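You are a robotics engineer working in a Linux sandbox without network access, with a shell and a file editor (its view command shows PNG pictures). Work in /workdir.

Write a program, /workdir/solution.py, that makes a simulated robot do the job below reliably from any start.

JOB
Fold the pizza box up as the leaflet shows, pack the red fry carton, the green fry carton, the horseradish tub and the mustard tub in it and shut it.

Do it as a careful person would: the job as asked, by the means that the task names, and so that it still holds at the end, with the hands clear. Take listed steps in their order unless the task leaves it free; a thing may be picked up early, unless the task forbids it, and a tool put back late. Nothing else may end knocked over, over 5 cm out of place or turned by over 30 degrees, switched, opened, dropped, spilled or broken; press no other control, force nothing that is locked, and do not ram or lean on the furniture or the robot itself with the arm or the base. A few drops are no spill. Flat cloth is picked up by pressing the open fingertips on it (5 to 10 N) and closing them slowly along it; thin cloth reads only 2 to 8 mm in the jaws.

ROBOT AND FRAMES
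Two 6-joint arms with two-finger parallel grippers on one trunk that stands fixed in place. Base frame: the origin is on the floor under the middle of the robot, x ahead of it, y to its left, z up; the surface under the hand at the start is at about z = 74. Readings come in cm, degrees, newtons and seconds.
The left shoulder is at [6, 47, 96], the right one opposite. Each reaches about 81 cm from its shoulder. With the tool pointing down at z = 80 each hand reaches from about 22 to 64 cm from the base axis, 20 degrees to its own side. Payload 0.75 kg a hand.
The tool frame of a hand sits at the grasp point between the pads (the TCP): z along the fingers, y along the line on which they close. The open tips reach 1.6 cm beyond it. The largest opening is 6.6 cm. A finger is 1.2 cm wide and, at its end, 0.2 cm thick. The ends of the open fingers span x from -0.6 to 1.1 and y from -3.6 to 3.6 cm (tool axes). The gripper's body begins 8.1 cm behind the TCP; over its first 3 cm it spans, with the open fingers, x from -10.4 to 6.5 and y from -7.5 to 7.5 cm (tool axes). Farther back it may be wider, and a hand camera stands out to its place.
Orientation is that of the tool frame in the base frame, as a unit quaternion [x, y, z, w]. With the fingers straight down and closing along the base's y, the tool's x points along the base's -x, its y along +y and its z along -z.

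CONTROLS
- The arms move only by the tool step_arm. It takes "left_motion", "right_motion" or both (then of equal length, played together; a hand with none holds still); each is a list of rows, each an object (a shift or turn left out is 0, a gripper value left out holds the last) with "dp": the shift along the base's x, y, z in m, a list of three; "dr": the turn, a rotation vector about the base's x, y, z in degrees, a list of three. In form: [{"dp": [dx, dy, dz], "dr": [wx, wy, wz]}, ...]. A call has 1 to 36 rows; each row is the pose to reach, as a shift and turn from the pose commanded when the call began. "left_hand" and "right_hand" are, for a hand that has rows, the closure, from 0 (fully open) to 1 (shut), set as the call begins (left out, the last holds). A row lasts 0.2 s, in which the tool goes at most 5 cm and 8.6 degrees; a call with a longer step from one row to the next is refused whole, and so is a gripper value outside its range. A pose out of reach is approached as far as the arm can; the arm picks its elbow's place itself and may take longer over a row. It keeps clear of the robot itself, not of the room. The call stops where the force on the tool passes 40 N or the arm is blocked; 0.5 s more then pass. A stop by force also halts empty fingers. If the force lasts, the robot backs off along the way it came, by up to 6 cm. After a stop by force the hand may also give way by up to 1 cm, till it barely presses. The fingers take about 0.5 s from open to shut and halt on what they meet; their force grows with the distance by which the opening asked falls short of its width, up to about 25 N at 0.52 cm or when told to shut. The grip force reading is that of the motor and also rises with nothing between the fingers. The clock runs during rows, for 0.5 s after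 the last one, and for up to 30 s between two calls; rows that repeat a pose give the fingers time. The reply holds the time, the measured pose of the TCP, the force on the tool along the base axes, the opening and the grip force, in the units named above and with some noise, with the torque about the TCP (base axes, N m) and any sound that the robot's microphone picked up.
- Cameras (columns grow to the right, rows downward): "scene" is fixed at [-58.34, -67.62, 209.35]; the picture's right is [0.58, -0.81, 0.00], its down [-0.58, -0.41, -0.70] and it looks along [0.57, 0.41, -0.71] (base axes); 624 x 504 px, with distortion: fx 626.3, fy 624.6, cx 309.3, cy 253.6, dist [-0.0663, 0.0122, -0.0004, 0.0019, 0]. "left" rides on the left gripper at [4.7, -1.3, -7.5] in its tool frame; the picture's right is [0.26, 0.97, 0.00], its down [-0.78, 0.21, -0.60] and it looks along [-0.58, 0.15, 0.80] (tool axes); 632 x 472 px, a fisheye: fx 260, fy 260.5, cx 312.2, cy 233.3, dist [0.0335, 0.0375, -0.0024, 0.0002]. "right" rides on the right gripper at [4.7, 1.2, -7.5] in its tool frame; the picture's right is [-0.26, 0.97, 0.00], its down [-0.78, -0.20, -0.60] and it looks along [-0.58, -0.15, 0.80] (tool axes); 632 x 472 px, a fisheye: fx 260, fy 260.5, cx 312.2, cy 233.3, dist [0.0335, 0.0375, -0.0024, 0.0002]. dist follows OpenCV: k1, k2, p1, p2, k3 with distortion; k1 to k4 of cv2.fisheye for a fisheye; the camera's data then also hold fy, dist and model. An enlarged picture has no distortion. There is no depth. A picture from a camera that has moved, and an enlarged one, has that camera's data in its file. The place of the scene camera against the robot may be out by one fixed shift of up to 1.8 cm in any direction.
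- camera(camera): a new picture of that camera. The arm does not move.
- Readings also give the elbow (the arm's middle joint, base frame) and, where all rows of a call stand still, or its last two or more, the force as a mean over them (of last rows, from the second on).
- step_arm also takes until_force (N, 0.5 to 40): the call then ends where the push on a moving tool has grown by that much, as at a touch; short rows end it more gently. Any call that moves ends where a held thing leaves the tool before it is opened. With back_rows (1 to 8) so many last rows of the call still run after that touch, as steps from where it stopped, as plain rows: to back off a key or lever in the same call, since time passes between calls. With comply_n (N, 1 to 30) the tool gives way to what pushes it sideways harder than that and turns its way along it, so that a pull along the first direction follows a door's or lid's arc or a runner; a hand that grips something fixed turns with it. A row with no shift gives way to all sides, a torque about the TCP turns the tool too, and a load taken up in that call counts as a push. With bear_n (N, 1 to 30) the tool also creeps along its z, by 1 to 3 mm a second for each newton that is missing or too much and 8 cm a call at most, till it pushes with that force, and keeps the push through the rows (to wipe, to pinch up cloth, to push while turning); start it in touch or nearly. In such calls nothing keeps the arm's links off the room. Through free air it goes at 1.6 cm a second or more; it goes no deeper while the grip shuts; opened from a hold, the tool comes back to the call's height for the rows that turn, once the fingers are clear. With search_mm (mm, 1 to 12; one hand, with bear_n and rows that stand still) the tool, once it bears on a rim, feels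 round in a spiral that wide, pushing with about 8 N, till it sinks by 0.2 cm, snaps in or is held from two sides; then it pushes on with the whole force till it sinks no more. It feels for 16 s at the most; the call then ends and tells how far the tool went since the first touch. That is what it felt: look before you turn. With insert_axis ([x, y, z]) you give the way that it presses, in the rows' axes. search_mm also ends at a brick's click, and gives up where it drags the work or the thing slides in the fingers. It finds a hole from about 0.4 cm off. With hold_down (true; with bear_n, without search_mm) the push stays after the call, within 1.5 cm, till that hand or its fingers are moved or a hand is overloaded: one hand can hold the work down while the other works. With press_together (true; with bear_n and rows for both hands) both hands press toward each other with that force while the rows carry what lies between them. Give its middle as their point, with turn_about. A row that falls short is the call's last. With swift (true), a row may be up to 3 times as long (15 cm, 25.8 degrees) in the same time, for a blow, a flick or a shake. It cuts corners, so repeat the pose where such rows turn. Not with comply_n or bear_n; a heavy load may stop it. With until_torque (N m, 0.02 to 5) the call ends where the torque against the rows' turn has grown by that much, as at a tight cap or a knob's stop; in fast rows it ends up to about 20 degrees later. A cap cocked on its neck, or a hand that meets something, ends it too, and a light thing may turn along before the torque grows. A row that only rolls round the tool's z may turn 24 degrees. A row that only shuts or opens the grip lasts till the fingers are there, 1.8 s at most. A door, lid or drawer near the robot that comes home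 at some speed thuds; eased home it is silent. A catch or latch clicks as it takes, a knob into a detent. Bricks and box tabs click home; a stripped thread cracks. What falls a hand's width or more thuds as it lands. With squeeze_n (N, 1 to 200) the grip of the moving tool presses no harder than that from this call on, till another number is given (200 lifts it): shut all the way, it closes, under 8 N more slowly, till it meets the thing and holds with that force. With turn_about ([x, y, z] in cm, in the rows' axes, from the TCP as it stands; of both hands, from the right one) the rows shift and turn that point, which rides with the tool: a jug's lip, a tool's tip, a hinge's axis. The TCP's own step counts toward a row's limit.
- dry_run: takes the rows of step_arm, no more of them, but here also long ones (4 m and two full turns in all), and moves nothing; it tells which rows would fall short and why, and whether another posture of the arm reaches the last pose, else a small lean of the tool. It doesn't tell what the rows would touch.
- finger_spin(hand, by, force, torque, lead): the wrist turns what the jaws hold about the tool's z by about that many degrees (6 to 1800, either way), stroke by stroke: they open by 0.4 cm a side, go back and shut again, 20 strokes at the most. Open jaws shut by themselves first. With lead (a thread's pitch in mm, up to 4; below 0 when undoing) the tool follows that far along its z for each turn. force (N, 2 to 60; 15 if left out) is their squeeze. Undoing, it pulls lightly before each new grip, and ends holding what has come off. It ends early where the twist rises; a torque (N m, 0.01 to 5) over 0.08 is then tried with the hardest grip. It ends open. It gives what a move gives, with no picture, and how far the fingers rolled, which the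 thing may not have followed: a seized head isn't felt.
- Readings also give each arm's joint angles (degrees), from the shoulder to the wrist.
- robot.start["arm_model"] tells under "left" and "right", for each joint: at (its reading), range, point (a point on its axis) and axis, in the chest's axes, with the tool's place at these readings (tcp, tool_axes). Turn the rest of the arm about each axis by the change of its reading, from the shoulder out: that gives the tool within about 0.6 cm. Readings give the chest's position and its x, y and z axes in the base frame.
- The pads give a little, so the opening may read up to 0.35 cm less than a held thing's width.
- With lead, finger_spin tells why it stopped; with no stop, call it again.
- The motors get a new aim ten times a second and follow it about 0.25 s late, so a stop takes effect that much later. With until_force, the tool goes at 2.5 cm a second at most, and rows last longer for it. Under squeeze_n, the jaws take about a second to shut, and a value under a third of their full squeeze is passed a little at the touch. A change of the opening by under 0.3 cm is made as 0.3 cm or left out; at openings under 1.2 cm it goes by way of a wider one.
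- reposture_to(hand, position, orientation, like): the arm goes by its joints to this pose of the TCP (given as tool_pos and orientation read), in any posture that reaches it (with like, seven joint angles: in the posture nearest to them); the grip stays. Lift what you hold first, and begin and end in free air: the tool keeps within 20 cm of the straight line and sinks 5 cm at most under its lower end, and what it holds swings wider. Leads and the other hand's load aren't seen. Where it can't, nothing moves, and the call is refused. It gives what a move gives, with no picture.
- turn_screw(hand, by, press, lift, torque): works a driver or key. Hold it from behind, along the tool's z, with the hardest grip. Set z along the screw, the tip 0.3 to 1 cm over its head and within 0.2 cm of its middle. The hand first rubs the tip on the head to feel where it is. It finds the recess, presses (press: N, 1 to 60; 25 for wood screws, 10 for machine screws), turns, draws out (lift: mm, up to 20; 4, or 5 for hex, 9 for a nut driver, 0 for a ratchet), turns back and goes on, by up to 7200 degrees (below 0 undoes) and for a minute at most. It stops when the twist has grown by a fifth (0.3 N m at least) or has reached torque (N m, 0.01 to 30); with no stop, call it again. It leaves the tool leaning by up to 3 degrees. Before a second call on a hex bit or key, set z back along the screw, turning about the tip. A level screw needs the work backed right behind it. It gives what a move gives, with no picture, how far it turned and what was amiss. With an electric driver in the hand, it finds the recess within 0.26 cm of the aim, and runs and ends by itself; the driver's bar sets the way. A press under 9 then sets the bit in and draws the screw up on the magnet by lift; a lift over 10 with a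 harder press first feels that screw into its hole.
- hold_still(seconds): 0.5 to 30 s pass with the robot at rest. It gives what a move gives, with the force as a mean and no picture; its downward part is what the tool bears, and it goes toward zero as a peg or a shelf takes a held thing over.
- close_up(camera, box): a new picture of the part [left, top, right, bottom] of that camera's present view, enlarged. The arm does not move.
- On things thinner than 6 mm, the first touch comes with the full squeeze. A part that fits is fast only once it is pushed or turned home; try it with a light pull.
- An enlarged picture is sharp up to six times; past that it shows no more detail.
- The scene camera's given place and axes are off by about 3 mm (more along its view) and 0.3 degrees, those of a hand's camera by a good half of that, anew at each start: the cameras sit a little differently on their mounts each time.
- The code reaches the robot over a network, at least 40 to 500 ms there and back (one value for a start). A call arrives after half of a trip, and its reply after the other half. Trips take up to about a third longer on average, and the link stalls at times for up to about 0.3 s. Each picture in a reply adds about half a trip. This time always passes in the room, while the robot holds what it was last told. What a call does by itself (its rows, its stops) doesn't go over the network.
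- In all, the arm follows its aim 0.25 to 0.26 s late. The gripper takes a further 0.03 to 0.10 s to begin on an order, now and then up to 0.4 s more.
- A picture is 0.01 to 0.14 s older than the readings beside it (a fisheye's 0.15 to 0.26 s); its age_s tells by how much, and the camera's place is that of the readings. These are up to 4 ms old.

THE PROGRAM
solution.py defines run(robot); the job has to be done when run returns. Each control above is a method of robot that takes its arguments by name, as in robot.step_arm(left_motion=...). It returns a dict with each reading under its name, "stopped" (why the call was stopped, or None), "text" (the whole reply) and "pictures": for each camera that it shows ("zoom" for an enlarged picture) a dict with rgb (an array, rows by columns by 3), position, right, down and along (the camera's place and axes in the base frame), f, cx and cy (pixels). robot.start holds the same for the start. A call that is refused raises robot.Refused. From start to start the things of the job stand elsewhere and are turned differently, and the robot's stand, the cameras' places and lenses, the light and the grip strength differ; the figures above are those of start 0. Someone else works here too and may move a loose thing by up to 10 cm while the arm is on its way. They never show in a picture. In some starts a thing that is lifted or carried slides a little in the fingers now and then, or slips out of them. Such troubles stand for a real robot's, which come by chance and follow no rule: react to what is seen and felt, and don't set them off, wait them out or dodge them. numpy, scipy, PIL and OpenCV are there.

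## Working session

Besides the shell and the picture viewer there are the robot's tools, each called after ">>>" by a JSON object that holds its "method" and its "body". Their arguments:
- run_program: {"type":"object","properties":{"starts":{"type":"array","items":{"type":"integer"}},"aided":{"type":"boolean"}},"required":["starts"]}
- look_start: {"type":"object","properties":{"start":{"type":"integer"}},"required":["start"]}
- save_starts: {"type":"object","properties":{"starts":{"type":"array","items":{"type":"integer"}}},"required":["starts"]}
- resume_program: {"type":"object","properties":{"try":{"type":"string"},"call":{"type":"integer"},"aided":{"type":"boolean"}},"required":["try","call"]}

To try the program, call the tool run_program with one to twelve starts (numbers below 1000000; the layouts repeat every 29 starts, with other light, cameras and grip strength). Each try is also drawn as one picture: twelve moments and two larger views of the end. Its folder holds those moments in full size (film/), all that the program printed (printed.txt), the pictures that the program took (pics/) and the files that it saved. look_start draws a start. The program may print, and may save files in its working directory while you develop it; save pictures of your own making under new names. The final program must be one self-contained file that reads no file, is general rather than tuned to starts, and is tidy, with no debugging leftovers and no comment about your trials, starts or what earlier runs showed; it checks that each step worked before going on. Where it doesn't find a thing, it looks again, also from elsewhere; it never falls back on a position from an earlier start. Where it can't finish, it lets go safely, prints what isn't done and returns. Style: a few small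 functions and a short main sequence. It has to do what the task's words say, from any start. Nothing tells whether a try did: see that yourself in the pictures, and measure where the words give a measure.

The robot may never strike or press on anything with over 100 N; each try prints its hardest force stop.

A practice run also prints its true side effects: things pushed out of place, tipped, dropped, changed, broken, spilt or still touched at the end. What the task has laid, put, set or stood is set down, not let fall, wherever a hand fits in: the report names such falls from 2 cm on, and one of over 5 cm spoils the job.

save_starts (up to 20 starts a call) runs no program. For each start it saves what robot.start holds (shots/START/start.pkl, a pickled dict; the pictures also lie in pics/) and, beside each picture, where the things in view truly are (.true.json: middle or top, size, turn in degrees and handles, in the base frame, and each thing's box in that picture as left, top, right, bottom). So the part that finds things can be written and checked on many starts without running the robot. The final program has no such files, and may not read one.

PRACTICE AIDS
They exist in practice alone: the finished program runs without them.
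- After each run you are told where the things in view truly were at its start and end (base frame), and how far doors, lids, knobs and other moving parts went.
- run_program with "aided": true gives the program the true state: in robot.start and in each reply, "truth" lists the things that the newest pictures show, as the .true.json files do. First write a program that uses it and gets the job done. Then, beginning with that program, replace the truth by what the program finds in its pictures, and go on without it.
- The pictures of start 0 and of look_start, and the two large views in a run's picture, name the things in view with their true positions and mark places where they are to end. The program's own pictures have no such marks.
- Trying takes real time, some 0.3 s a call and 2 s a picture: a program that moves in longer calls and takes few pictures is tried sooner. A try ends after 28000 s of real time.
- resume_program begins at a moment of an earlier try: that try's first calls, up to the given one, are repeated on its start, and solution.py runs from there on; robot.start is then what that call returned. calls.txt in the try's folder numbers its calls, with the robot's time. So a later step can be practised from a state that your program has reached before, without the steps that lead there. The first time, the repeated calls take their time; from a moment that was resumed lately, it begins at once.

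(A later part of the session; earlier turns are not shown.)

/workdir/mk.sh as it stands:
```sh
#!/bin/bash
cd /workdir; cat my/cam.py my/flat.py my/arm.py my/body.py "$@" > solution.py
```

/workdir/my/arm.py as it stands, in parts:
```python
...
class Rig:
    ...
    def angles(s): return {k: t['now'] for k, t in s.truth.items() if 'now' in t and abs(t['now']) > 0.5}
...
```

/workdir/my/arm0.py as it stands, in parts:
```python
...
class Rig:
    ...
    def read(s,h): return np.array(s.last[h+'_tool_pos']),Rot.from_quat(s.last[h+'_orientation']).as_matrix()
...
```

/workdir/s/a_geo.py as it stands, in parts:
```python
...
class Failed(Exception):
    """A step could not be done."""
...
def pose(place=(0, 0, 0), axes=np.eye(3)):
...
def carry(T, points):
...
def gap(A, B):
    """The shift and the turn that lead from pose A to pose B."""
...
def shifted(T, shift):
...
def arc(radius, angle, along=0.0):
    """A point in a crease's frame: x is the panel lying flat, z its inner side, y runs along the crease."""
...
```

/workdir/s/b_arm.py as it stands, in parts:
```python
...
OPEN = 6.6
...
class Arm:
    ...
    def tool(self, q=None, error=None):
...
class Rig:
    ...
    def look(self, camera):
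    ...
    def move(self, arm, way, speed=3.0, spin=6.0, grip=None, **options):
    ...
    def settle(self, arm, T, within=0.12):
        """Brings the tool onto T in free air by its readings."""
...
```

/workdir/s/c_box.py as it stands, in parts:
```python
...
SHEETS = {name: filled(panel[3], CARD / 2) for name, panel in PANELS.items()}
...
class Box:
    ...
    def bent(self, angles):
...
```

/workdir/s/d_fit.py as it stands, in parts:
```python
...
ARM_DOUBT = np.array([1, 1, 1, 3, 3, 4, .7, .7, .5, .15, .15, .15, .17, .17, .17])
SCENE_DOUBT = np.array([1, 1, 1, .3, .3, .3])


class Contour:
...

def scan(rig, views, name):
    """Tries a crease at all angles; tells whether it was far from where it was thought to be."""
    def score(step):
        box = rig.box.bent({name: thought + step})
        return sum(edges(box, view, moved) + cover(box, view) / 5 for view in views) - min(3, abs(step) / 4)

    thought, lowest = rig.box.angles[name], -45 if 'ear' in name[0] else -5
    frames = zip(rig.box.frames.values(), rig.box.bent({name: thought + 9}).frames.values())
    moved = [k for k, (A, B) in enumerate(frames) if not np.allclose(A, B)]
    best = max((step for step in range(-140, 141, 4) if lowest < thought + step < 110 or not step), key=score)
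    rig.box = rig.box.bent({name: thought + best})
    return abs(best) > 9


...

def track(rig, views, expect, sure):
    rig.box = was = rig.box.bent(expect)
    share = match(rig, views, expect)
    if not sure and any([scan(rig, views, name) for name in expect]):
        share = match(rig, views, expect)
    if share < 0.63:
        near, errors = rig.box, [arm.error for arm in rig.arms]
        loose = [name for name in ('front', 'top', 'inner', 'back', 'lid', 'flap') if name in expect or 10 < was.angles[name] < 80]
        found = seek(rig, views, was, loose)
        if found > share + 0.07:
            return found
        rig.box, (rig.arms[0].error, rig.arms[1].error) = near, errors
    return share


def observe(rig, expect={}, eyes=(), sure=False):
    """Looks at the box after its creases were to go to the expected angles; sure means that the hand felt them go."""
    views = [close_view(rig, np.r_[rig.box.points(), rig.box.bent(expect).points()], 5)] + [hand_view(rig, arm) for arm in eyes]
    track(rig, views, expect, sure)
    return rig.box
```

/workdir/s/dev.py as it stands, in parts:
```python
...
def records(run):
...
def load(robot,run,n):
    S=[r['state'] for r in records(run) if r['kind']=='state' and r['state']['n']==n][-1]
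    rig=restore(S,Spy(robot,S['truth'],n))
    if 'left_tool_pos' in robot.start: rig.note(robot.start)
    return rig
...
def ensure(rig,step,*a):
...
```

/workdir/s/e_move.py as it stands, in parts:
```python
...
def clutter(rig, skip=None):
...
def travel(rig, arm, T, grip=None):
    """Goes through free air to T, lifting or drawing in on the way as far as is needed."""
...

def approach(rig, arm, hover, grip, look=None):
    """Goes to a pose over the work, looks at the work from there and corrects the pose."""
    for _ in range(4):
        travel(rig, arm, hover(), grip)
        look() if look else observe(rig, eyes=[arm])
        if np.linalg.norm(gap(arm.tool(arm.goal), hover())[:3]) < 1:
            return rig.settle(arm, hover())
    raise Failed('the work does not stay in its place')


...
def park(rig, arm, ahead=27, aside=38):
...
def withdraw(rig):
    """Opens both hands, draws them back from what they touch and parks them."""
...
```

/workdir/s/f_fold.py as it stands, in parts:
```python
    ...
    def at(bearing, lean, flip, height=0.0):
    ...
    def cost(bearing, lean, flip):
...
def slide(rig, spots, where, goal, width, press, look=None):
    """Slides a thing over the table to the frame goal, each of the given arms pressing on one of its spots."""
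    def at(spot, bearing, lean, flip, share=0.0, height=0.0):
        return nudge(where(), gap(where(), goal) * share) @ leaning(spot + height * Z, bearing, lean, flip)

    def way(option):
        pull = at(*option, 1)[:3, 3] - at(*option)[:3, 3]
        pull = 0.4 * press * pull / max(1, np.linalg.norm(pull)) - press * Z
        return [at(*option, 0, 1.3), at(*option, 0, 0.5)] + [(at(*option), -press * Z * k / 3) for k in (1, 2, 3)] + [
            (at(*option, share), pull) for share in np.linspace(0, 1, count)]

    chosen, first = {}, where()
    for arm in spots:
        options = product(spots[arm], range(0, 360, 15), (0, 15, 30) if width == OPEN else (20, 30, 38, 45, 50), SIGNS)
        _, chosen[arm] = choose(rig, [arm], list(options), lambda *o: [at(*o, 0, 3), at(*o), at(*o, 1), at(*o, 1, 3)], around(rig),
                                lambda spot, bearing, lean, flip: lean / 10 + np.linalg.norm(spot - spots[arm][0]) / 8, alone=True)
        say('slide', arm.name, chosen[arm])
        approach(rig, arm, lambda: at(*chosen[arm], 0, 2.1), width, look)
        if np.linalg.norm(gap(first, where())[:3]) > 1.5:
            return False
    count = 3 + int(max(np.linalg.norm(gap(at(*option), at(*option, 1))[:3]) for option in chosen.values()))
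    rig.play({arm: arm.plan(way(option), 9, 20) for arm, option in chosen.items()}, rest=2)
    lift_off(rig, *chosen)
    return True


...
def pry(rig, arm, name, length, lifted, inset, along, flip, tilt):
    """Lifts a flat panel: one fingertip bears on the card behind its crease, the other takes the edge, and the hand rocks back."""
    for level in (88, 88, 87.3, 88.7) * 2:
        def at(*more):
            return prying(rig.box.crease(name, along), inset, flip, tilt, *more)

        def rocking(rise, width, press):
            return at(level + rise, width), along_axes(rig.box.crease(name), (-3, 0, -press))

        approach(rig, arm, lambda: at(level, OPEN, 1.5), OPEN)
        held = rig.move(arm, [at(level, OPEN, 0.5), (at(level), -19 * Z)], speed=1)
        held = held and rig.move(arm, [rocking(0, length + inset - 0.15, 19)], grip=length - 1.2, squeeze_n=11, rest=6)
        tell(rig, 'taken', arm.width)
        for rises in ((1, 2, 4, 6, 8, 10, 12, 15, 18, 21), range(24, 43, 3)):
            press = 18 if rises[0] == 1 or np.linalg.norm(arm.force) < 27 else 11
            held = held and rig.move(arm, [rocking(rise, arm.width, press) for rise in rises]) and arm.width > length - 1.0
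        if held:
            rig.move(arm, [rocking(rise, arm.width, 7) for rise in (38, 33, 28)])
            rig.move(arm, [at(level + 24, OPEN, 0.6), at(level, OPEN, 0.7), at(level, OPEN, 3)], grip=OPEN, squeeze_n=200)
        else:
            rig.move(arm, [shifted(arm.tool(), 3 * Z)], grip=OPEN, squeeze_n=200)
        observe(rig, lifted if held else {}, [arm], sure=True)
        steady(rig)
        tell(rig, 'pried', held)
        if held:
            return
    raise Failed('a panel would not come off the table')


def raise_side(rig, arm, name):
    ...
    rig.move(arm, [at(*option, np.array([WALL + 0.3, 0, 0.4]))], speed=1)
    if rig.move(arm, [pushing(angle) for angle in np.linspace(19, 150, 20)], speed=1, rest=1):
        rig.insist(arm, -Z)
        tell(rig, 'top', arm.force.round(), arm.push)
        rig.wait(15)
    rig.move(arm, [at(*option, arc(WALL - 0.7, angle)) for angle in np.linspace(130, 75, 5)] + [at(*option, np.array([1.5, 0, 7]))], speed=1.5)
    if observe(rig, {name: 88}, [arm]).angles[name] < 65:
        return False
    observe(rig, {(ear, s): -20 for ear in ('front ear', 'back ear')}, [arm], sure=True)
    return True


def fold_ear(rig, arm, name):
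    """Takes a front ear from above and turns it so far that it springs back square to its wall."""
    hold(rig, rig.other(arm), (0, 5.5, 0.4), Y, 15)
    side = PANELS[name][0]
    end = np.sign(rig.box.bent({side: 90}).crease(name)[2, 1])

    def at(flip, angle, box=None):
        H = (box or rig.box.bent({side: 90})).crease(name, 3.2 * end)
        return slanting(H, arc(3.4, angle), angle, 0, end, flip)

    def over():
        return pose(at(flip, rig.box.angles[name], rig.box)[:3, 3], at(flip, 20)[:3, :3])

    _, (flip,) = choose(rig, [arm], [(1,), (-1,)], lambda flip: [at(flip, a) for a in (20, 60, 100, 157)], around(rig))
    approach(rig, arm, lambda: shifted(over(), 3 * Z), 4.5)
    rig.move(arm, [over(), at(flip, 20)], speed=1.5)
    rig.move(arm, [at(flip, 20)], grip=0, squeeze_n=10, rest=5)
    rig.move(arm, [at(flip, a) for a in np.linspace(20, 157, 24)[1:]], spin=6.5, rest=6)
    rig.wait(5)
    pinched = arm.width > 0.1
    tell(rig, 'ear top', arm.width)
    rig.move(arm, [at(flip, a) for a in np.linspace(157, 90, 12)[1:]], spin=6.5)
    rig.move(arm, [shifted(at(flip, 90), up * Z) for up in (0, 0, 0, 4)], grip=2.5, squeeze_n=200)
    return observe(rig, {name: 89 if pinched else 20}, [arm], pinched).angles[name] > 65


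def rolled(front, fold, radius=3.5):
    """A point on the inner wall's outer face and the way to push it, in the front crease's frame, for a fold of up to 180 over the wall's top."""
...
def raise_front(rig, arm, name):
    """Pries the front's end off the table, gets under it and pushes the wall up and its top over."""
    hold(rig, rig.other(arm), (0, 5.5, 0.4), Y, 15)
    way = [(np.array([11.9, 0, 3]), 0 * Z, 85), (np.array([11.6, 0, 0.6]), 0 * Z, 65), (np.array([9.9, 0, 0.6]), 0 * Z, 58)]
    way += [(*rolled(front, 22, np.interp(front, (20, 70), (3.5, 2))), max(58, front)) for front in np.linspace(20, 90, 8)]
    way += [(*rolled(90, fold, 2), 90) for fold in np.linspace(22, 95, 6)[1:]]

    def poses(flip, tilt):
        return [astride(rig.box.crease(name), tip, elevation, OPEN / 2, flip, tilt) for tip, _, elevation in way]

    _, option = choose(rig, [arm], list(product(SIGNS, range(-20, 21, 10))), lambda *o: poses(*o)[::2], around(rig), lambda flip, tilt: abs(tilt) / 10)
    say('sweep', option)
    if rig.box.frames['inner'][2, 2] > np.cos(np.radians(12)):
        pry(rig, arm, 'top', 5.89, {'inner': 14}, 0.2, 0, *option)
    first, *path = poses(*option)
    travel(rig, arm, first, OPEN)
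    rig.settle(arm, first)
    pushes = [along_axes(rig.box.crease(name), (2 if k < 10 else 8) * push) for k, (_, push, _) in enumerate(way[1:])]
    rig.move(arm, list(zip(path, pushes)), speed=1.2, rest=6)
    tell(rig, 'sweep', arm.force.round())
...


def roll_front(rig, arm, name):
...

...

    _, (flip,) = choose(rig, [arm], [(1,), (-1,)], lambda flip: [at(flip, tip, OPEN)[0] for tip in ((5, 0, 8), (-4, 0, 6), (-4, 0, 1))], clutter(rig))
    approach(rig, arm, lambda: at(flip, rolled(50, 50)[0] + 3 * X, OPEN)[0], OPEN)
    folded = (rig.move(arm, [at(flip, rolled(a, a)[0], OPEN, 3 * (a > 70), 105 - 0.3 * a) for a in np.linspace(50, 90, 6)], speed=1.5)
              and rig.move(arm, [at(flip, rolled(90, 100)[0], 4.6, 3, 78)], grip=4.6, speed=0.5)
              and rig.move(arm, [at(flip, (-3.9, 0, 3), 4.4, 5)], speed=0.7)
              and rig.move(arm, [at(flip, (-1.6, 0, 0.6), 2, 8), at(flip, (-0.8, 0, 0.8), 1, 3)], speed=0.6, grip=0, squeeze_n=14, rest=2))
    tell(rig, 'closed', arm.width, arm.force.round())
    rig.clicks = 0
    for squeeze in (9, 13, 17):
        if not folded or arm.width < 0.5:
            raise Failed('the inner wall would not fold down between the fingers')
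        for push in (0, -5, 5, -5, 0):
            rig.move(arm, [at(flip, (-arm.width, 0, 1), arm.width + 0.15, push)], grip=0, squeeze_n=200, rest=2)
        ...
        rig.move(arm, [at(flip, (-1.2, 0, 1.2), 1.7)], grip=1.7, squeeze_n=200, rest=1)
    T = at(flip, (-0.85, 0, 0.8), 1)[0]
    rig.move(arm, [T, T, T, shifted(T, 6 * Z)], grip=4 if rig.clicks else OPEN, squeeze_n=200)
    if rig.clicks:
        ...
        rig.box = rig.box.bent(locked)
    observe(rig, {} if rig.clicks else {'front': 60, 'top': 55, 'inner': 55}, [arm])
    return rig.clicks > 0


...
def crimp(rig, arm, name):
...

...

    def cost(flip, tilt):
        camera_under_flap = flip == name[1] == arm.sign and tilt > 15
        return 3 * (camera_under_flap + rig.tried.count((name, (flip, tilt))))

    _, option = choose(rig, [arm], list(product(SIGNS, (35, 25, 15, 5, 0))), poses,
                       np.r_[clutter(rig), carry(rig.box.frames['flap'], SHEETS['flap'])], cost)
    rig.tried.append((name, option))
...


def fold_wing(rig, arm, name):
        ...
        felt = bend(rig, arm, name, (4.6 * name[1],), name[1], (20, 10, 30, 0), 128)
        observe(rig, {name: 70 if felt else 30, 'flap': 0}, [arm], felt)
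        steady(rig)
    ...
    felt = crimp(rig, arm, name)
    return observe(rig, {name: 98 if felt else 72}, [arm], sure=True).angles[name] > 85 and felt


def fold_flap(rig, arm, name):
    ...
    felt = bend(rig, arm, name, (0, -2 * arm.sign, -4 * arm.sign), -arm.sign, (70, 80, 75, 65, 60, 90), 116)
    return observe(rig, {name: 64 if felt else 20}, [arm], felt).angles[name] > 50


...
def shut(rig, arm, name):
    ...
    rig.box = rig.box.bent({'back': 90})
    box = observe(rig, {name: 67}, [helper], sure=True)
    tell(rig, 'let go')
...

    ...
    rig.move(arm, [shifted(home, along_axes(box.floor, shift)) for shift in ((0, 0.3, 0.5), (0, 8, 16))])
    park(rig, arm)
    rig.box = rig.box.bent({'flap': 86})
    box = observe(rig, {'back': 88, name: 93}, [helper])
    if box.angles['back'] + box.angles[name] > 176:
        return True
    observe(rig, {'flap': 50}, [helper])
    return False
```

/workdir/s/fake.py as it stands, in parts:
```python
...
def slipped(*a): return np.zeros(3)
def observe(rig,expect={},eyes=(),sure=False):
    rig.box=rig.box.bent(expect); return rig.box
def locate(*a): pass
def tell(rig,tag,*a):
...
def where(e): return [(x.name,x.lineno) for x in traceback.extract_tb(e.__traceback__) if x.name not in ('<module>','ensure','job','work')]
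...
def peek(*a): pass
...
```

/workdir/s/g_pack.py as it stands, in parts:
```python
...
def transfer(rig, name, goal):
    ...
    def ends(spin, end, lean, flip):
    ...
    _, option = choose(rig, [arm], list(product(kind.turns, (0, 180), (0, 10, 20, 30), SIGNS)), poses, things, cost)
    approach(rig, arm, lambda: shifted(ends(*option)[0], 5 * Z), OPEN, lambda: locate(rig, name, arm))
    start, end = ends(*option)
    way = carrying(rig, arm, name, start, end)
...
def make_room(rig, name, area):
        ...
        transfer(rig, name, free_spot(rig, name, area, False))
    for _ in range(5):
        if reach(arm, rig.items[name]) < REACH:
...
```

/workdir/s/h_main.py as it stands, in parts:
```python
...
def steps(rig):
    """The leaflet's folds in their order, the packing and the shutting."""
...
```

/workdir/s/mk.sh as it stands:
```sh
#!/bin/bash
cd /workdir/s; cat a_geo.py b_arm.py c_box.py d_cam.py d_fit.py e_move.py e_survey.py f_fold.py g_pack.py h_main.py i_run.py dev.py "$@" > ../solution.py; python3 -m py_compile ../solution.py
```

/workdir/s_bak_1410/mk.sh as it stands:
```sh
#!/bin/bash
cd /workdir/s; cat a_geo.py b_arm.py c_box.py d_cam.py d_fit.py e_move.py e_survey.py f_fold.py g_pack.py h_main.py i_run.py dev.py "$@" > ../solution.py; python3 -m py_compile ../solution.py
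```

View /workdir/my/a.png

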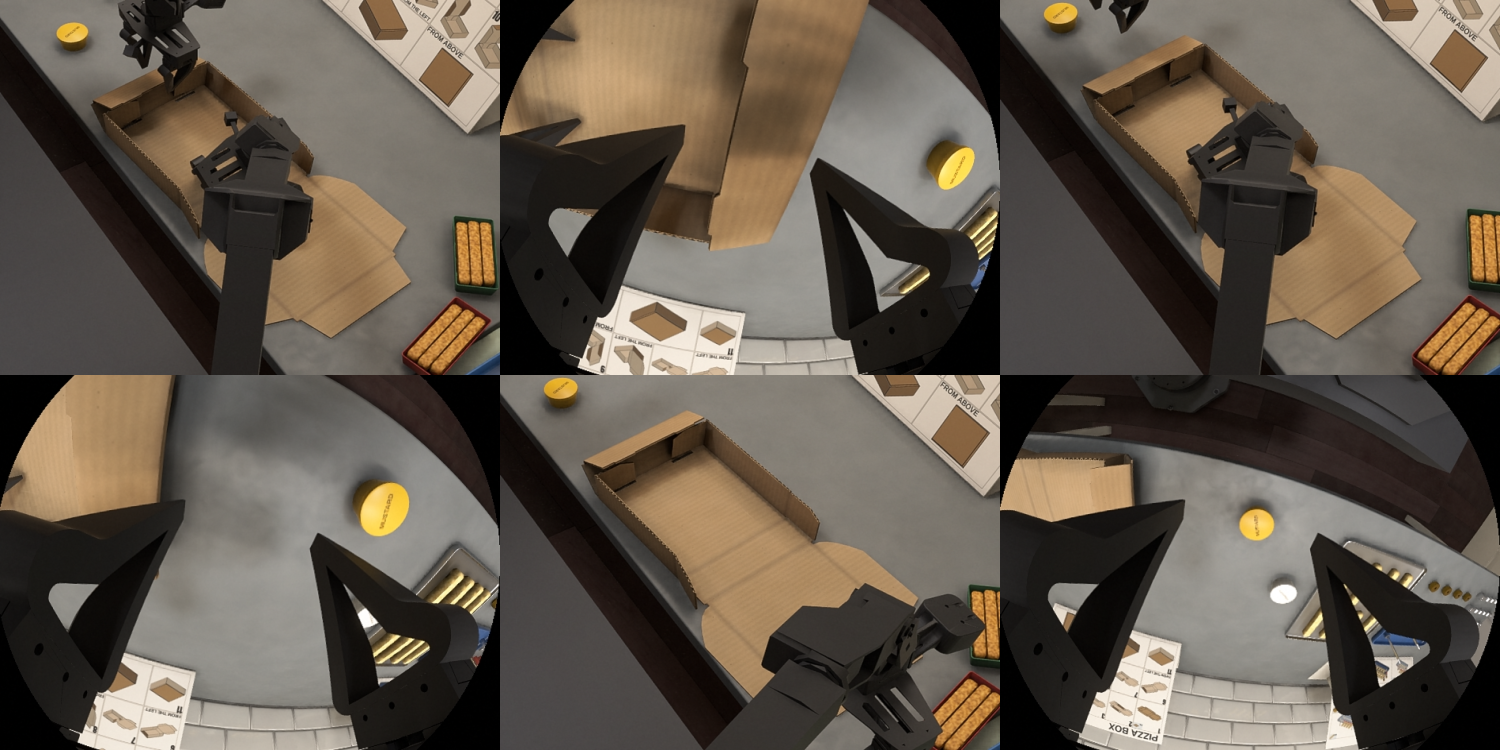

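```bash
cd /workdir/s; cat > ed.py <<'E'
def sub(fn,a,b,n=1):
    s=open(fn).read(); assert s.count(a)==n,(fn,a,s.count(a)); open(fn,'w').write(s.replace(a,b))
E
python3 - <<'E'
from ed import sub
# doubt instead of sure
sub('d_fit.py','''def scan(rig, views, name):
    """Tries a crease at all angles; tells whether it was far from where it was thought to be."""''','''def scan(rig, views, name, doubt=ANY):
    """Tries a crease at all angles within the doubt; tells whether it was far from where it was thought to be."""''')
sub('d_fit.py','range(-140, 141, 4)','range(-doubt, doubt + 1, 4)')
sub('d_fit.py','def track(rig, views, expect, sure):','def track(rig, views, expect, doubt):')
sub('d_fit.py','if not sure and any([scan(rig, views, name) for name in expect]):','if doubt and any([scan(rig, views, name, doubt) for name in expect]):')
sub('d_fit.py','''def observe(rig, expect={}, eyes=(), sure=False):
    """Looks at the box after its creases were to go to the expected angles; sure means that the hand felt them go."""''','''def observe(rig, expect={}, eyes=(), doubt=ANY):
    """Looks at the box after its creases were to go to the expected angles, which they may miss by the doubt."""''')
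sub('d_fit.py','    track(rig, views, expect, sure)','    track(rig, views, expect, doubt)')
sub('d_fit.py','SCENE_DOUBT = np.array([1, 1, 1, .3, .3, .3])\n','SCENE_DOUBT = np.array([1, 1, 1, .3, .3, .3])\nANY = 140\n')
sub('f_fold.py','observe(rig, lifted if held else {}, [arm], sure=True)','observe(rig, lifted if held else {}, [arm], 0)')
sub('f_fold.py',"('front ear', 'back ear')}, [arm], sure=True)","('front ear', 'back ear')}, [arm], 0)")
sub('f_fold.py',"else 20}, [arm], pinched)","else 20}, [arm], 0 if pinched else ANY)")
sub('f_fold.py',"'flap': 0}, [arm], felt)","'flap': 0}, [arm], 0 if felt else ANY)")
sub('f_fold.py',"else 72}, [arm], sure=True).angles[name] > 85 and felt","else 70}, [arm], 28).angles[name] > 85")
sub('f_fold.py',"else 20}, [arm], felt)","else 20}, [arm], 0 if felt else ANY)")
sub('f_fold.py',"{name: 67}, [helper], sure=True)","{name: 67}, [helper], 0)")
# crimp
sub('f_fold.py',"""    def cost(flip, tilt):
        camera_under_flap = flip == name[1] == arm.sign and tilt > 15
        return 3 * (camera_under_flap + rig.tried.count((name, (flip, tilt))))

""","")
sub('f_fold.py',"(35, 25, 15, 5, 0))), poses,\n                       np.r_[clutter(rig), carry(rig.box.frames['flap'], SHEETS['flap'])], cost)",
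 "(25, 15, 10, 5, 0))), poses, np.r_[clutter(rig), carry(rig.box.frames['flap'], SHEETS['flap'])],\n                       lambda flip, tilt: 4 * (tilt > 15) + 2 * rig.tried.count((name, (flip, tilt))))")
# sweep lower
sub('f_fold.py',"(np.array([11.6, 0, 0.6]), 0 * Z, 65), (np.array([9.9, 0, 0.6]), 0 * Z, 58)]","(np.array([11.8, 0, 0.1]), 0 * Z, 65), (np.array([9.9, 0, 0.1]), 0 * Z, 58)]")
# roll
sub('f_fold.py',"""    approach(rig, arm, lambda: at(flip, rolled(50, 50)[0] + 3 * X, OPEN)[0], OPEN)
    folded = (rig.move(arm, [at(flip, rolled(a, a)[0], OPEN, 3 * (a > 70), 105 - 0.3 * a) for a in np.linspace(50, 90, 6)], speed=1.5)
              and rig.move(arm, [at(flip, rolled(90, 100)[0], 4.6, 3, 78)], grip=4.6, speed=0.5)
              and rig.move(arm, [at(flip, (-3.9, 0, 3), 4.4, 5)], speed=0.7)
              and rig.move(arm, [at(flip, (-1.6, 0, 0.6), 2, 8), at(flip, (-0.8, 0, 0.8), 1, 3)], speed=0.6, grip=0, squeeze_n=14, rest=2))
    tell(rig, 'closed', arm.width, arm.force.round())
    rig.clicks = 0
    for squeeze in (9, 13, 17):
        if not folded or arm.width < 0.5:
            raise Failed('the inner wall would not fold down between the fingers')
        for push""","""    def raising():
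        if rig.box.angles['top'] + rig.box.angles['inner'] < 88:
            return [at(flip, rolled(50, 50)[0] + 3 * X, OPEN)] + [at(flip, rolled(a, a)[0], OPEN, 3 * (a > 70), 105 - 0.3 * a) for a in np.linspace(50, 90, 6)]
        return [at(flip, tip + arc(OPEN, 145), OPEN, 0, 55) for tip in (arc(10, 43), arc(3.8, 30), arc(3.8, 60), arc(3.8, 88))]

    approach(rig, arm, lambda: raising()[0][0], OPEN)
    folded = (rig.move(arm, raising()[1:], speed=1.5)
              and rig.move(arm, [at(flip, rolled(90, 100)[0], 4.6, 3, 78)], grip=4.6, speed=0.5)
              and rig.move(arm, [at(flip, (-3.9, 0, 3), 4.4, 5)], speed=0.7))
    if folded:
        rig.move(arm, [at(flip, (-1.6, 0, 0.6), 2, 8), at(flip, (-0.8, 0, 0.8), 1, 3)], speed=0.6, grip=0, squeeze_n=14, rest=2)
    tell(rig, 'closed', arm.width, arm.force.round())
    rig.clicks = 0
    for squeeze in (9, 13, 17):
        if not 0.5 < arm.width < 3.5:
            break
        for push""")
sub('f_fold.py',"""    T = at(flip, (-0.85, 0, 0.8), 1)[0]
    rig.move(arm, [T, T, T, shifted(T, 6 * Z)]""","""    T = at(flip, (-0.85, 0, 0.8), 1)[0] if rig.clicks else arm.tool()
    rig.move(arm, [T, T, T, shifted(T, 7 * Z)]""")
sub('f_fold.py',"{'front': 60, 'top': 55, 'inner': 55}","{'front': 54, 'top': 50, 'inner': 50}")
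# shut check
sub('f_fold.py',"""    park(rig, arm)
    rig.box = rig.box.bent({'flap': 86})
    box = observe(rig, {'back': 88, name: 93}, [helper])
    if box.angles['back'] + box.angles[name] > 176:
        return True
    observe(rig, {'flap': 50}, [helper])
    return False
""","""    park(rig, arm)
    park(rig, helper)
    rig.box = rig.box.bent({'flap': 86})
    box = observe(rig, {'back': 88, name: 93}, rig.arms)
    if box.angles['back'] + box.angles[name] > 173:
        return True
    observe(rig, {'back': 52, name: 54, 'flap': 45}, rig.arms)
    return False
""")
# approach
sub('e_move.py','''def approach(rig, arm, hover, grip, look=None):
    """Goes to a pose over the work, looks at the work from there and corrects the pose."""
    for _ in range(4):
        travel(rig, arm, hover(), grip)
        look() if look else observe(rig, eyes=[arm])
        if np.linalg.norm(gap(arm.tool(arm.goal), hover())[:3]) < 1:
            return rig.settle(arm, hover())
    raise Failed('the work does not stay in its place')
''','''def approach(rig, arm, hover, grip, look=None, far=np.inf):
    """Goes to a pose over the work, looks at the work from there and corrects the pose, unless it proves too far off."""
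    for _ in range(4):
        travel(rig, arm, hover(), grip)
        look() if look else observe(rig, eyes=[arm])
        off = np.linalg.norm(gap(arm.tool(arm.goal), hover())[:3])
        if off > far:
            return False
        if off < 1:
            rig.settle(arm, hover())
            return True
    raise Failed('the work does not stay in its place')
''')
sub('f_fold.py',"""        approach(rig, arm, lambda: at(*chosen[arm], 0, 2.1), width, look)
        if np.linalg.norm(gap(first, where())[:3]) > 1.5:
            return False
""","""        if not approach(rig, arm, lambda: at(*chosen[arm], 0, 2.1), width, look, 1.8):
            return False
""")
sub('f_fold.py',"chosen, first = {}, where()","chosen = {}")
sub('g_pack.py',"""    approach(rig, arm, lambda: shifted(ends(*option)[0], 5 * Z), OPEN, lambda: locate(rig, name, arm))
""","""    if not approach(rig, arm, lambda: shifted(ends(*option)[0], 5 * Z), OPEN, lambda: locate(rig, name, arm), 3):
        return False
""")
sub('fake.py','eyes=(),sure=False','eyes=(),doubt=0')
E
grep -n "sure" *.py | grep -v "^t\|^dev\|ensure"
cat > x1.py <<'E'
def main(robot):
    rig=load(robot.r,'080_start47',258); rig.robot.n=289; rig.box=rig.box.bent({'front':54,'top':50,'inner':50})
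    step=[s for s in steps(rig) if s[0] is roll_front][0]
    ensure(rig,*step); withdraw(rig); peek(rig,rig.front)
E
python3 - <<'E'
exec(open('/workdir/s/lib.py').read())
print([(r['kind'],r['state']['n']) for r in records('080_start47') if 255<r['state']['n']<312])
E
```

```text
[('track', 257), ('state', 258), ('track', 262), ('track', 288), ('track', 292), ('track', 310)]
```

```bash
cd /workdir/s; sed -i 's/    for _ in range(4):\n        try/XX/' h_main.py; python3 - <<'E'
from ed import sub
sub('h_main.py',"for _ in range(4):","for _ in range(5):")
sub('dev.py',"if r['kind']=='state' and r['state']['n']==n][-1]","if r['kind'] in ('state','track') and r['state']['n']==n][-1]")
E
cat > x1.py <<'E'
def main(robot):
    rig=load(robot.r,'080_start47',288); rig.box=rig.box.bent({'front':54,'top':50,'inner':50})
    step=[s for s in steps(rig) if s[0] is roll_front][0]
    ensure(rig,*step); withdraw(rig); peek(rig,rig.front)
E
./mk.sh x1.py
```

```text
(no output)
```

>>> {"method": "resume_program", "body": {"try": "080_start47", "call": 289, "aided": true}}

```text
start 47: the program ran to its end; ended at 714 s after 139 calls; force stops 0; side effects: fry box is still touched; picture: runs/081_start47/film.png
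truly, at the start (base frame, cm): pizza box middle [49.1, 20.7, 74.1], turned 165.0 degrees; red fry carton middle [44.9, -29.5, 75.2], turned 64.0 degrees; pizza box inside top [49.1, 20.5, 74.3], turned 165.0 degrees; green fry carton middle [59.1, -28.3, 75.2], turned 139.0 degrees; horseradish tub middle [47.8, 50.2, 75.3], turned -128.0 degrees; mustard tub middle [35.4, 41.0, 75.3], turned -158.0 degrees; pizza box right side middle [37.7, 23.7, 74.1], turned to 0.0 degrees (shut 90.0, open 0.0); pizza box right front ear middle [40.8, 35.5, 74.1], turned to -0.0 degrees (shut 90.0, open 0.0); pizza box right lid wing middle [32.5, -0.2, 74.1], turned to 0.0 degrees (shut 90.0, open 0.0); pizza box front wall middle [52.2, 32.6, 74.1], turned to -0.0 degrees (shut 90.0, open 0.0); pizza box wall top middle [53.0, 35.5, 74.1], turned to -0.0 degrees (shut 90.0, open 0.0); pizza box right back ear middle [34.6, 11.8, 74.1], turned to 0.0 degrees (shut 90.0, open 0.0); pizza box lid middle [43.0, -2.6, 74.1], turned to 0.0 degrees (shut 90.0, open 0.0); pizza box inner wall middle [53.8, 38.4, 74.1], turned to -0.0 degrees (shut 90.0, open 0.0); pizza box lid flap middle [40.1, -13.6, 74.1], turned to 0.0 degrees (shut 90.0, open 0.0); pizza box back wall middle [46.0, 8.8, 74.1], turned to -0.0 degrees (shut 90.0, open 0.0)
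truly, at the end (base frame, cm): pizza box middle [39.1, 10.6, 74.1], turned -172.0 degrees; red fry carton middle [46.9, -36.3, 75.2], turned 104.0 degrees; pizza box inside top [39.1, 10.5, 74.3], turned -172.0 degrees; green fry carton middle [59.1, -28.3, 75.2], turned 139.0 degrees; horseradish tub middle [47.8, 50.2, 75.3], turned -128.0 degrees; mustard tub middle [35.4, 41.0, 75.3], turned -158.0 degrees; pizza box inner wall middle [37.7, 21.0, 79.9], turned to 72.2 degrees (shut 90.0, open 0.0); pizza box back wall middle [40.8, -1.6, 74.2], turned to 0.1 degrees (shut 90.0, open 0.0); pizza box wall top middle [37.3, 23.4, 78.7], turned to 34.7 degrees (shut 90.0, open 0.0); pizza box front wall middle [37.6, 21.8, 76.3], turned to 52.2 degrees (shut 90.0, open 0.0); pizza box right front ear middle [31.6, 19.0, 76.9], turned to 89.1 degrees (shut 90.0, open 0.0); pizza box left front ear middle [44.3, 20.9, 77.1], turned to 88.2 degrees (shut 90.0, open 0.0); pizza box left back ear middle [50.2, -0.2, 76.8], turned to -0.3 degrees (shut 90.0, open 0.0); pizza box right back ear middle [31.0, -2.8, 76.8], turned to -12.7 degrees (shut 90.0, open 0.0); pizza box right side middle [30.0, 9.4, 76.8], turned to 87.8 degrees (shut 90.0, open 0.0); pizza box left side middle [48.5, 11.9, 76.8], turned to 83.4 degrees (shut 90.0, open 0.0)
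truly, parts that move: pizza box right side turns from 90 (shut) to 0 (open) degrees: 0 at the start, 0 to 146.9 on the way, 87.8 at the end; pizza box right front ear turns from 90 (shut) to 0 (open) degrees: -0 at the start, -28.1 to 157.2 on the way, 89.1 at the end; pizza box right lid wing turns from 90 (shut) to 0 (open) degrees: 0 at the start, 0 to 0.2 on the way, 0.2 at the end; pizza box front wall turns from 90 (shut) to 0 (open) degrees: -0 at the start, -0.2 to 90.6 on the way, 52.2 at the end; pizza box wall top turns from 90 (shut) to 0 (open) degrees: -0 at the start, -1.4 to 62.2 on the way, 34.7 at the end; pizza box right back ear turns from 90 (shut) to 0 (open) degrees: 0 at the start, -28 to 0.1 on the way, -12.7 at the end; pizza box lid turns from 90 (shut) to 0 (open) degrees: 0 at the start, -0.3 to 0 on the way, -0.1 at the end; pizza box inner wall turns from 90 (shut) to 0 (open) degrees: -0 at the start, -0 to 124.6 on the way, 72.2 at the end
```

```bash
cd /workdir/runs; cut -c1-170 081_*/res.txt
```

```text
-- 288 roll_front inner
  seen off 292 [-0.37  0.54 -0.05] 0.78 top 50/34 inner 50/71 BE- -18/-0
[297 520s] closed 0.87 [ 5. -9. -2.] | 39.6 10.3 74.1 -175.0  front=91 top=57 inner=122 S+=89 FE+=90 BE+=-13 S-=89 FE-=90
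[298 522s] squeezed 0.87 [ 2. -4. -5.] | 39.6 10.3 74.2 -175.0 1 top=59 inner=120
[299 524s] pushed 16 0.87 [ 2. -5. 15.] | 39.6 10.3 74.1 -175.0 
[302 528s] squeezed 0.81 [-8.  8.  4.] | 39.6 10.3 74.1 -175.0 
[303 530s] pushed 16 0.87 [ 0. -3. 21.] | 39.6 10.3 74.1 -175.0  top=61 inner=119
[304 531s] pushed 23 0.87 [ 1. -5. 21.] | 39.6 10.3 74.1 -175.0 
[305 533s] pushed 30 0.87 [ 6. -8. 23.] | 39.6 10.3 74.1 -175.0 
[308 538s] squeezed 0.81 [-8.  9.  4.] | 39.6 10.4 74.1 -175.0  top=58 inner=121
[309 540s] pushed 16 0.84 [-2. -1. 26.] | 39.6 10.4 74.1 -175.0  top=60 inner=119
[310 541s] pushed 23 0.84 [-2. -2. 30.] | 39.6 10.4 74.1 -175.0 
  seen off 316 [-0.3   0.38  0.3 ] 0.89 top 53/35 inner 54/72 BE- -18/-0
[316 547s] NOT DONE roll_front inner | 39.3 10.5 74.1 -174.0  front=52 top=35 inner=72 S-=83 FE-=88
  seen off 320 [-0.32  0.57  0.29] 0.80 top 53/35 inner 54/72 BE- -18/-0
[325 563s] closed 1.83 [ 5. -7. -3.] | 39.5 10.4 74.1 -174.0  front=90 top=54 inner=114 S-=87
[326 564s] squeezed 0.81 [-8.  8.  1.] | 39.5 10.4 74.1 -175.0  top=59 inner=121 FE-=90
[327 566s] pushed 16 0.9 [ 3. -4. 15.] | 39.5 10.4 74.1 -175.0  top=61 inner=119
[330 570s] squeezed 0.81 [-9. 10.  5.] | 39.5 10.4 74.1 -175.0  top=58 inner=121
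[331 572s] pushed 16 0.87 [ 1. -2. 20.] | 39.5 10.4 74.1 -175.0  top=61 inner=119
[332 574s] pushed 23 0.9 [ 2. -2. 21.] | 39.5 10.4 74.1 -175.0 
[335 578s] squeezed 0.81 [-8. 10.  4.] | 39.5 10.4 74.1 -175.0  top=58 inner=121
[336 580s] pushed 16 0.84 [-2.  1. 26.] | 39.5 10.4 74.1 -175.0  top=60 inner=119
[337 582s] pushed 23 0.84 [-3.  0. 30.] | 39.5 10.4 74.1 -175.0 
  seen off 343 [-0.32  0.32  0.49] 0.90 top 58/35 inner 54/72 BE- -18/-0
[343 588s] NOT DONE roll_front inner | 39.3 10.5 74.1 -174.0  front=52 top=35 inner=72 S-=83 FE-=88
  seen off 347 [-0.31  0.46  0.44] 0.91 top 58/35 inner 54/72 BE- -18/-0
[353 604s] closed 0.9 [ 4. -7. -1.] | 39.4 10.4 74.1 -174.0  front=90 top=57 inner=122 S-=88 FE-=90
[354 606s] squeezed 0.87 [ 0. -2. -4.] | 39.4 10.4 74.2 -174.0 1 top=59 inner=120
[355 608s] pushed 16 0.9 [-2. -0. 16.] | 39.4 10.4 74.1 -174.0 
[358 612s] squeezed 0.81 [-9.  9.  6.] | 39.5 10.4 74.1 -174.0 
[359 613s] pushed 16 0.9 [ 1. -3. 22.] | 39.5 10.4 74.1 -174.0 
[360 615s] pushed 23 0.9 [ 1. -4. 22.] | 39.5 10.4 74.1 -174.0  top=61 inner=118
[363 619s] squeezed 0.81 [-6.  6.  6.] | 39.5 10.3 74.1 -175.0  top=58 inner=122
[364 621s] pushed 16 0.84 [-1. -1. 26.] | 39.5 10.3 74.1 -175.0  top=60 inner=119
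[365 622s] pushed 23 0.84 [-2. -0. 30.] | 39.5 10.3 74.1 -175.0 
  seen off 371 [-0.33  0.33  0.33] 0.90 top 58/35 inner 54/72 BE- -18/-0
[371 629s] NOT DONE roll_front inner | 39.4 10.4 74.1 -174.0  front=52 top=35 inner=72 S-=83 FE-=88
  seen off 375 [-0.32  0.45  0.3 ] 0.91 top 58/35 inner 54/72 BE- -18/-0
[381 646s] closed 0.9 [ 3. -5. -2.] | 39.5 10.3 74.1 -174.0  front=90 top=57 inner=122 S-=88 FE-=90
[382 647s] squeezed 0.87 [ 1. -1. -3.] | 39.5 10.3 74.2 -174.0 1 top=59 inner=120
[383 649s] pushed 16 0.87 [-1. -2. 16.] | 39.5 10.3 74.1 -174.0 
[386 653s] squeezed 0.81 [-10.   9.   5.] | 39.5 10.3 74.1 -174.0 
[387 656s] pushed 16 0.87 [-3.  1. 21.] | 39.5 10.3 74.1 -174.0  top=61
[388 657s] pushed 23 0.9 [ 1. -4. 22.] | 39.5 10.3 74.1 -174.0  inner=118
[391 662s] squeezed 0.81 [-8.  9.  5.] | 39.6 10.3 74.1 -175.0  top=58 inner=121
[392 664s] pushed 16 0.84 [-0. -2. 26.] | 39.6 10.3 74.1 -175.0  top=60 inner=119
[393 665s] pushed 23 0.84 [-2. -1. 30.] | 39.6 10.3 74.1 -175.0 
  seen off 399 [-0.34  0.36  0.06] 0.90 top 58/34 inner 54/72 BE- -18/-0
[399 671s] NOT DONE roll_front inner | 39.3 10.5 74.1 -173.0  front=52 top=34 inner=72 S-=83 FE-=88
  seen off 403 [-0.34  0.48  0.01] 0.91 top 58/34 inner 54/72 BE- -18/-0
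[409 688s] closed 0.9 [ 5. -7. -3.] | 39.4 10.4 74.1 -174.0  front=90 top=57 inner=122 S-=88 FE-=90
[410 689s] squeezed 0.87 [-0. -2. -9.] | 39.4 10.4 74.3 -173.0 1 top=59 inner=120
[411 691s] pushed 16 0.87 [ 1. -2. 18.] | 39.4 10.4 74.1 -173.0 
[414 696s] squeezed 0.81 [-8.  9.  4.] | 39.4 10.4 74.1 -174.0 
[415 698s] pushed 16 0.87 [-2.  0. 24.] | 39.4 10.4 74.1 -174.0 
[416 700s] pushed 23 0.87 [ 2. -5. 20.] | 39.4 10.4 74.1 -174.0  top=61 inner=118
[419 704s] squeezed 0.81 [-8.  8.  2.] | 39.4 10.4 74.1 -174.0  top=58 inner=121
[420 706s] pushed 16 0.84 [ 0. -2. 26.] | 39.4 10.4 74.1 -174.0  top=60 inner=119
[421 707s] pushed 23 0.84 [ 0. -2. 30.] | 39.4 10.4 74.1 -174.0 
  seen off 427 [-0.31  0.37  0.01] 0.90 top 53/35 inner 54/72 BE- -18/-0
[427 714s] NOT DONE roll_front inner | 39.1 10.6 74.1 -172.0  front=52 top=35 inner=72 S-=83 FE-=88
ERROR Failed('it did not come right') [('main', 1763), ('ensure', 1741), ('ensure', 1618)]
```

```bash
cd /workdir/s; export OMP_NUM_THREADS=1; (python3 fake.py 22 0 -v | grep -E "^crimp|edge" &  python3 fake.py 13 5 -v | grep -E "^crimp|edge"; wait); ./mk.sh
```

```text
crimp ('wing', 1) (1, 10)
crimp ('wing', -1) (-1, 10)
13 edge 32.5 ok 694s 237 calls ['red12', 'gre11', 'mus4'] cpu 28
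crimp ('wing', 1) (1, 10)
crimp ('wing', -1) (-1, 10)
5 edge 27.5 ok 671s 230 calls ['hor4', 'gre12'] cpu 27
crimp ('wing', -1) (-1, 10)
crimp ('wing', 1) (1, 10)
22 edge 22.5 ok 720s 247 calls ['red13', 'gre1', 'gre30', 'mus6'] cpu 30
crimp ('wing', 1) (1, 10)
crimp ('wing', -1) (-1, 10)
0 edge 22.5 ok 708s 239 calls ['red24', 'gre15'] cpu 27
```

```bash
cd /workdir/s; export OMP_NUM_THREADS=1; python3 - <<'E'
from ed import sub
sub('f_fold.py',"(25, 15, 10, 5, 0)","(25, 15, 5, 0)")
sub('f_fold.py',"4 * (tilt > 15) +","max(0, tilt - (5 if flip == name[1] else 15)) / 5 +")
E
(python3 fake.py 22 -v | grep -E "^crimp|edge" &  python3 fake.py 13 -v | grep -E "^crimp|edge"; wait); ./mk.sh
```

```text
crimp ('wing', 1) (-1, 15)
crimp ('wing', -1) (-1, 5)
13 edge 32.5 ok 688s 237 calls ['red12', 'gre11', 'mus4'] cpu 27
crimp ('wing', -1) (-1, 5)
crimp ('wing', 1) (1, 5)
22 edge 22.5 ok 714s 247 calls ['red13', 'gre1', 'gre30', 'mus6'] cpu 33
```

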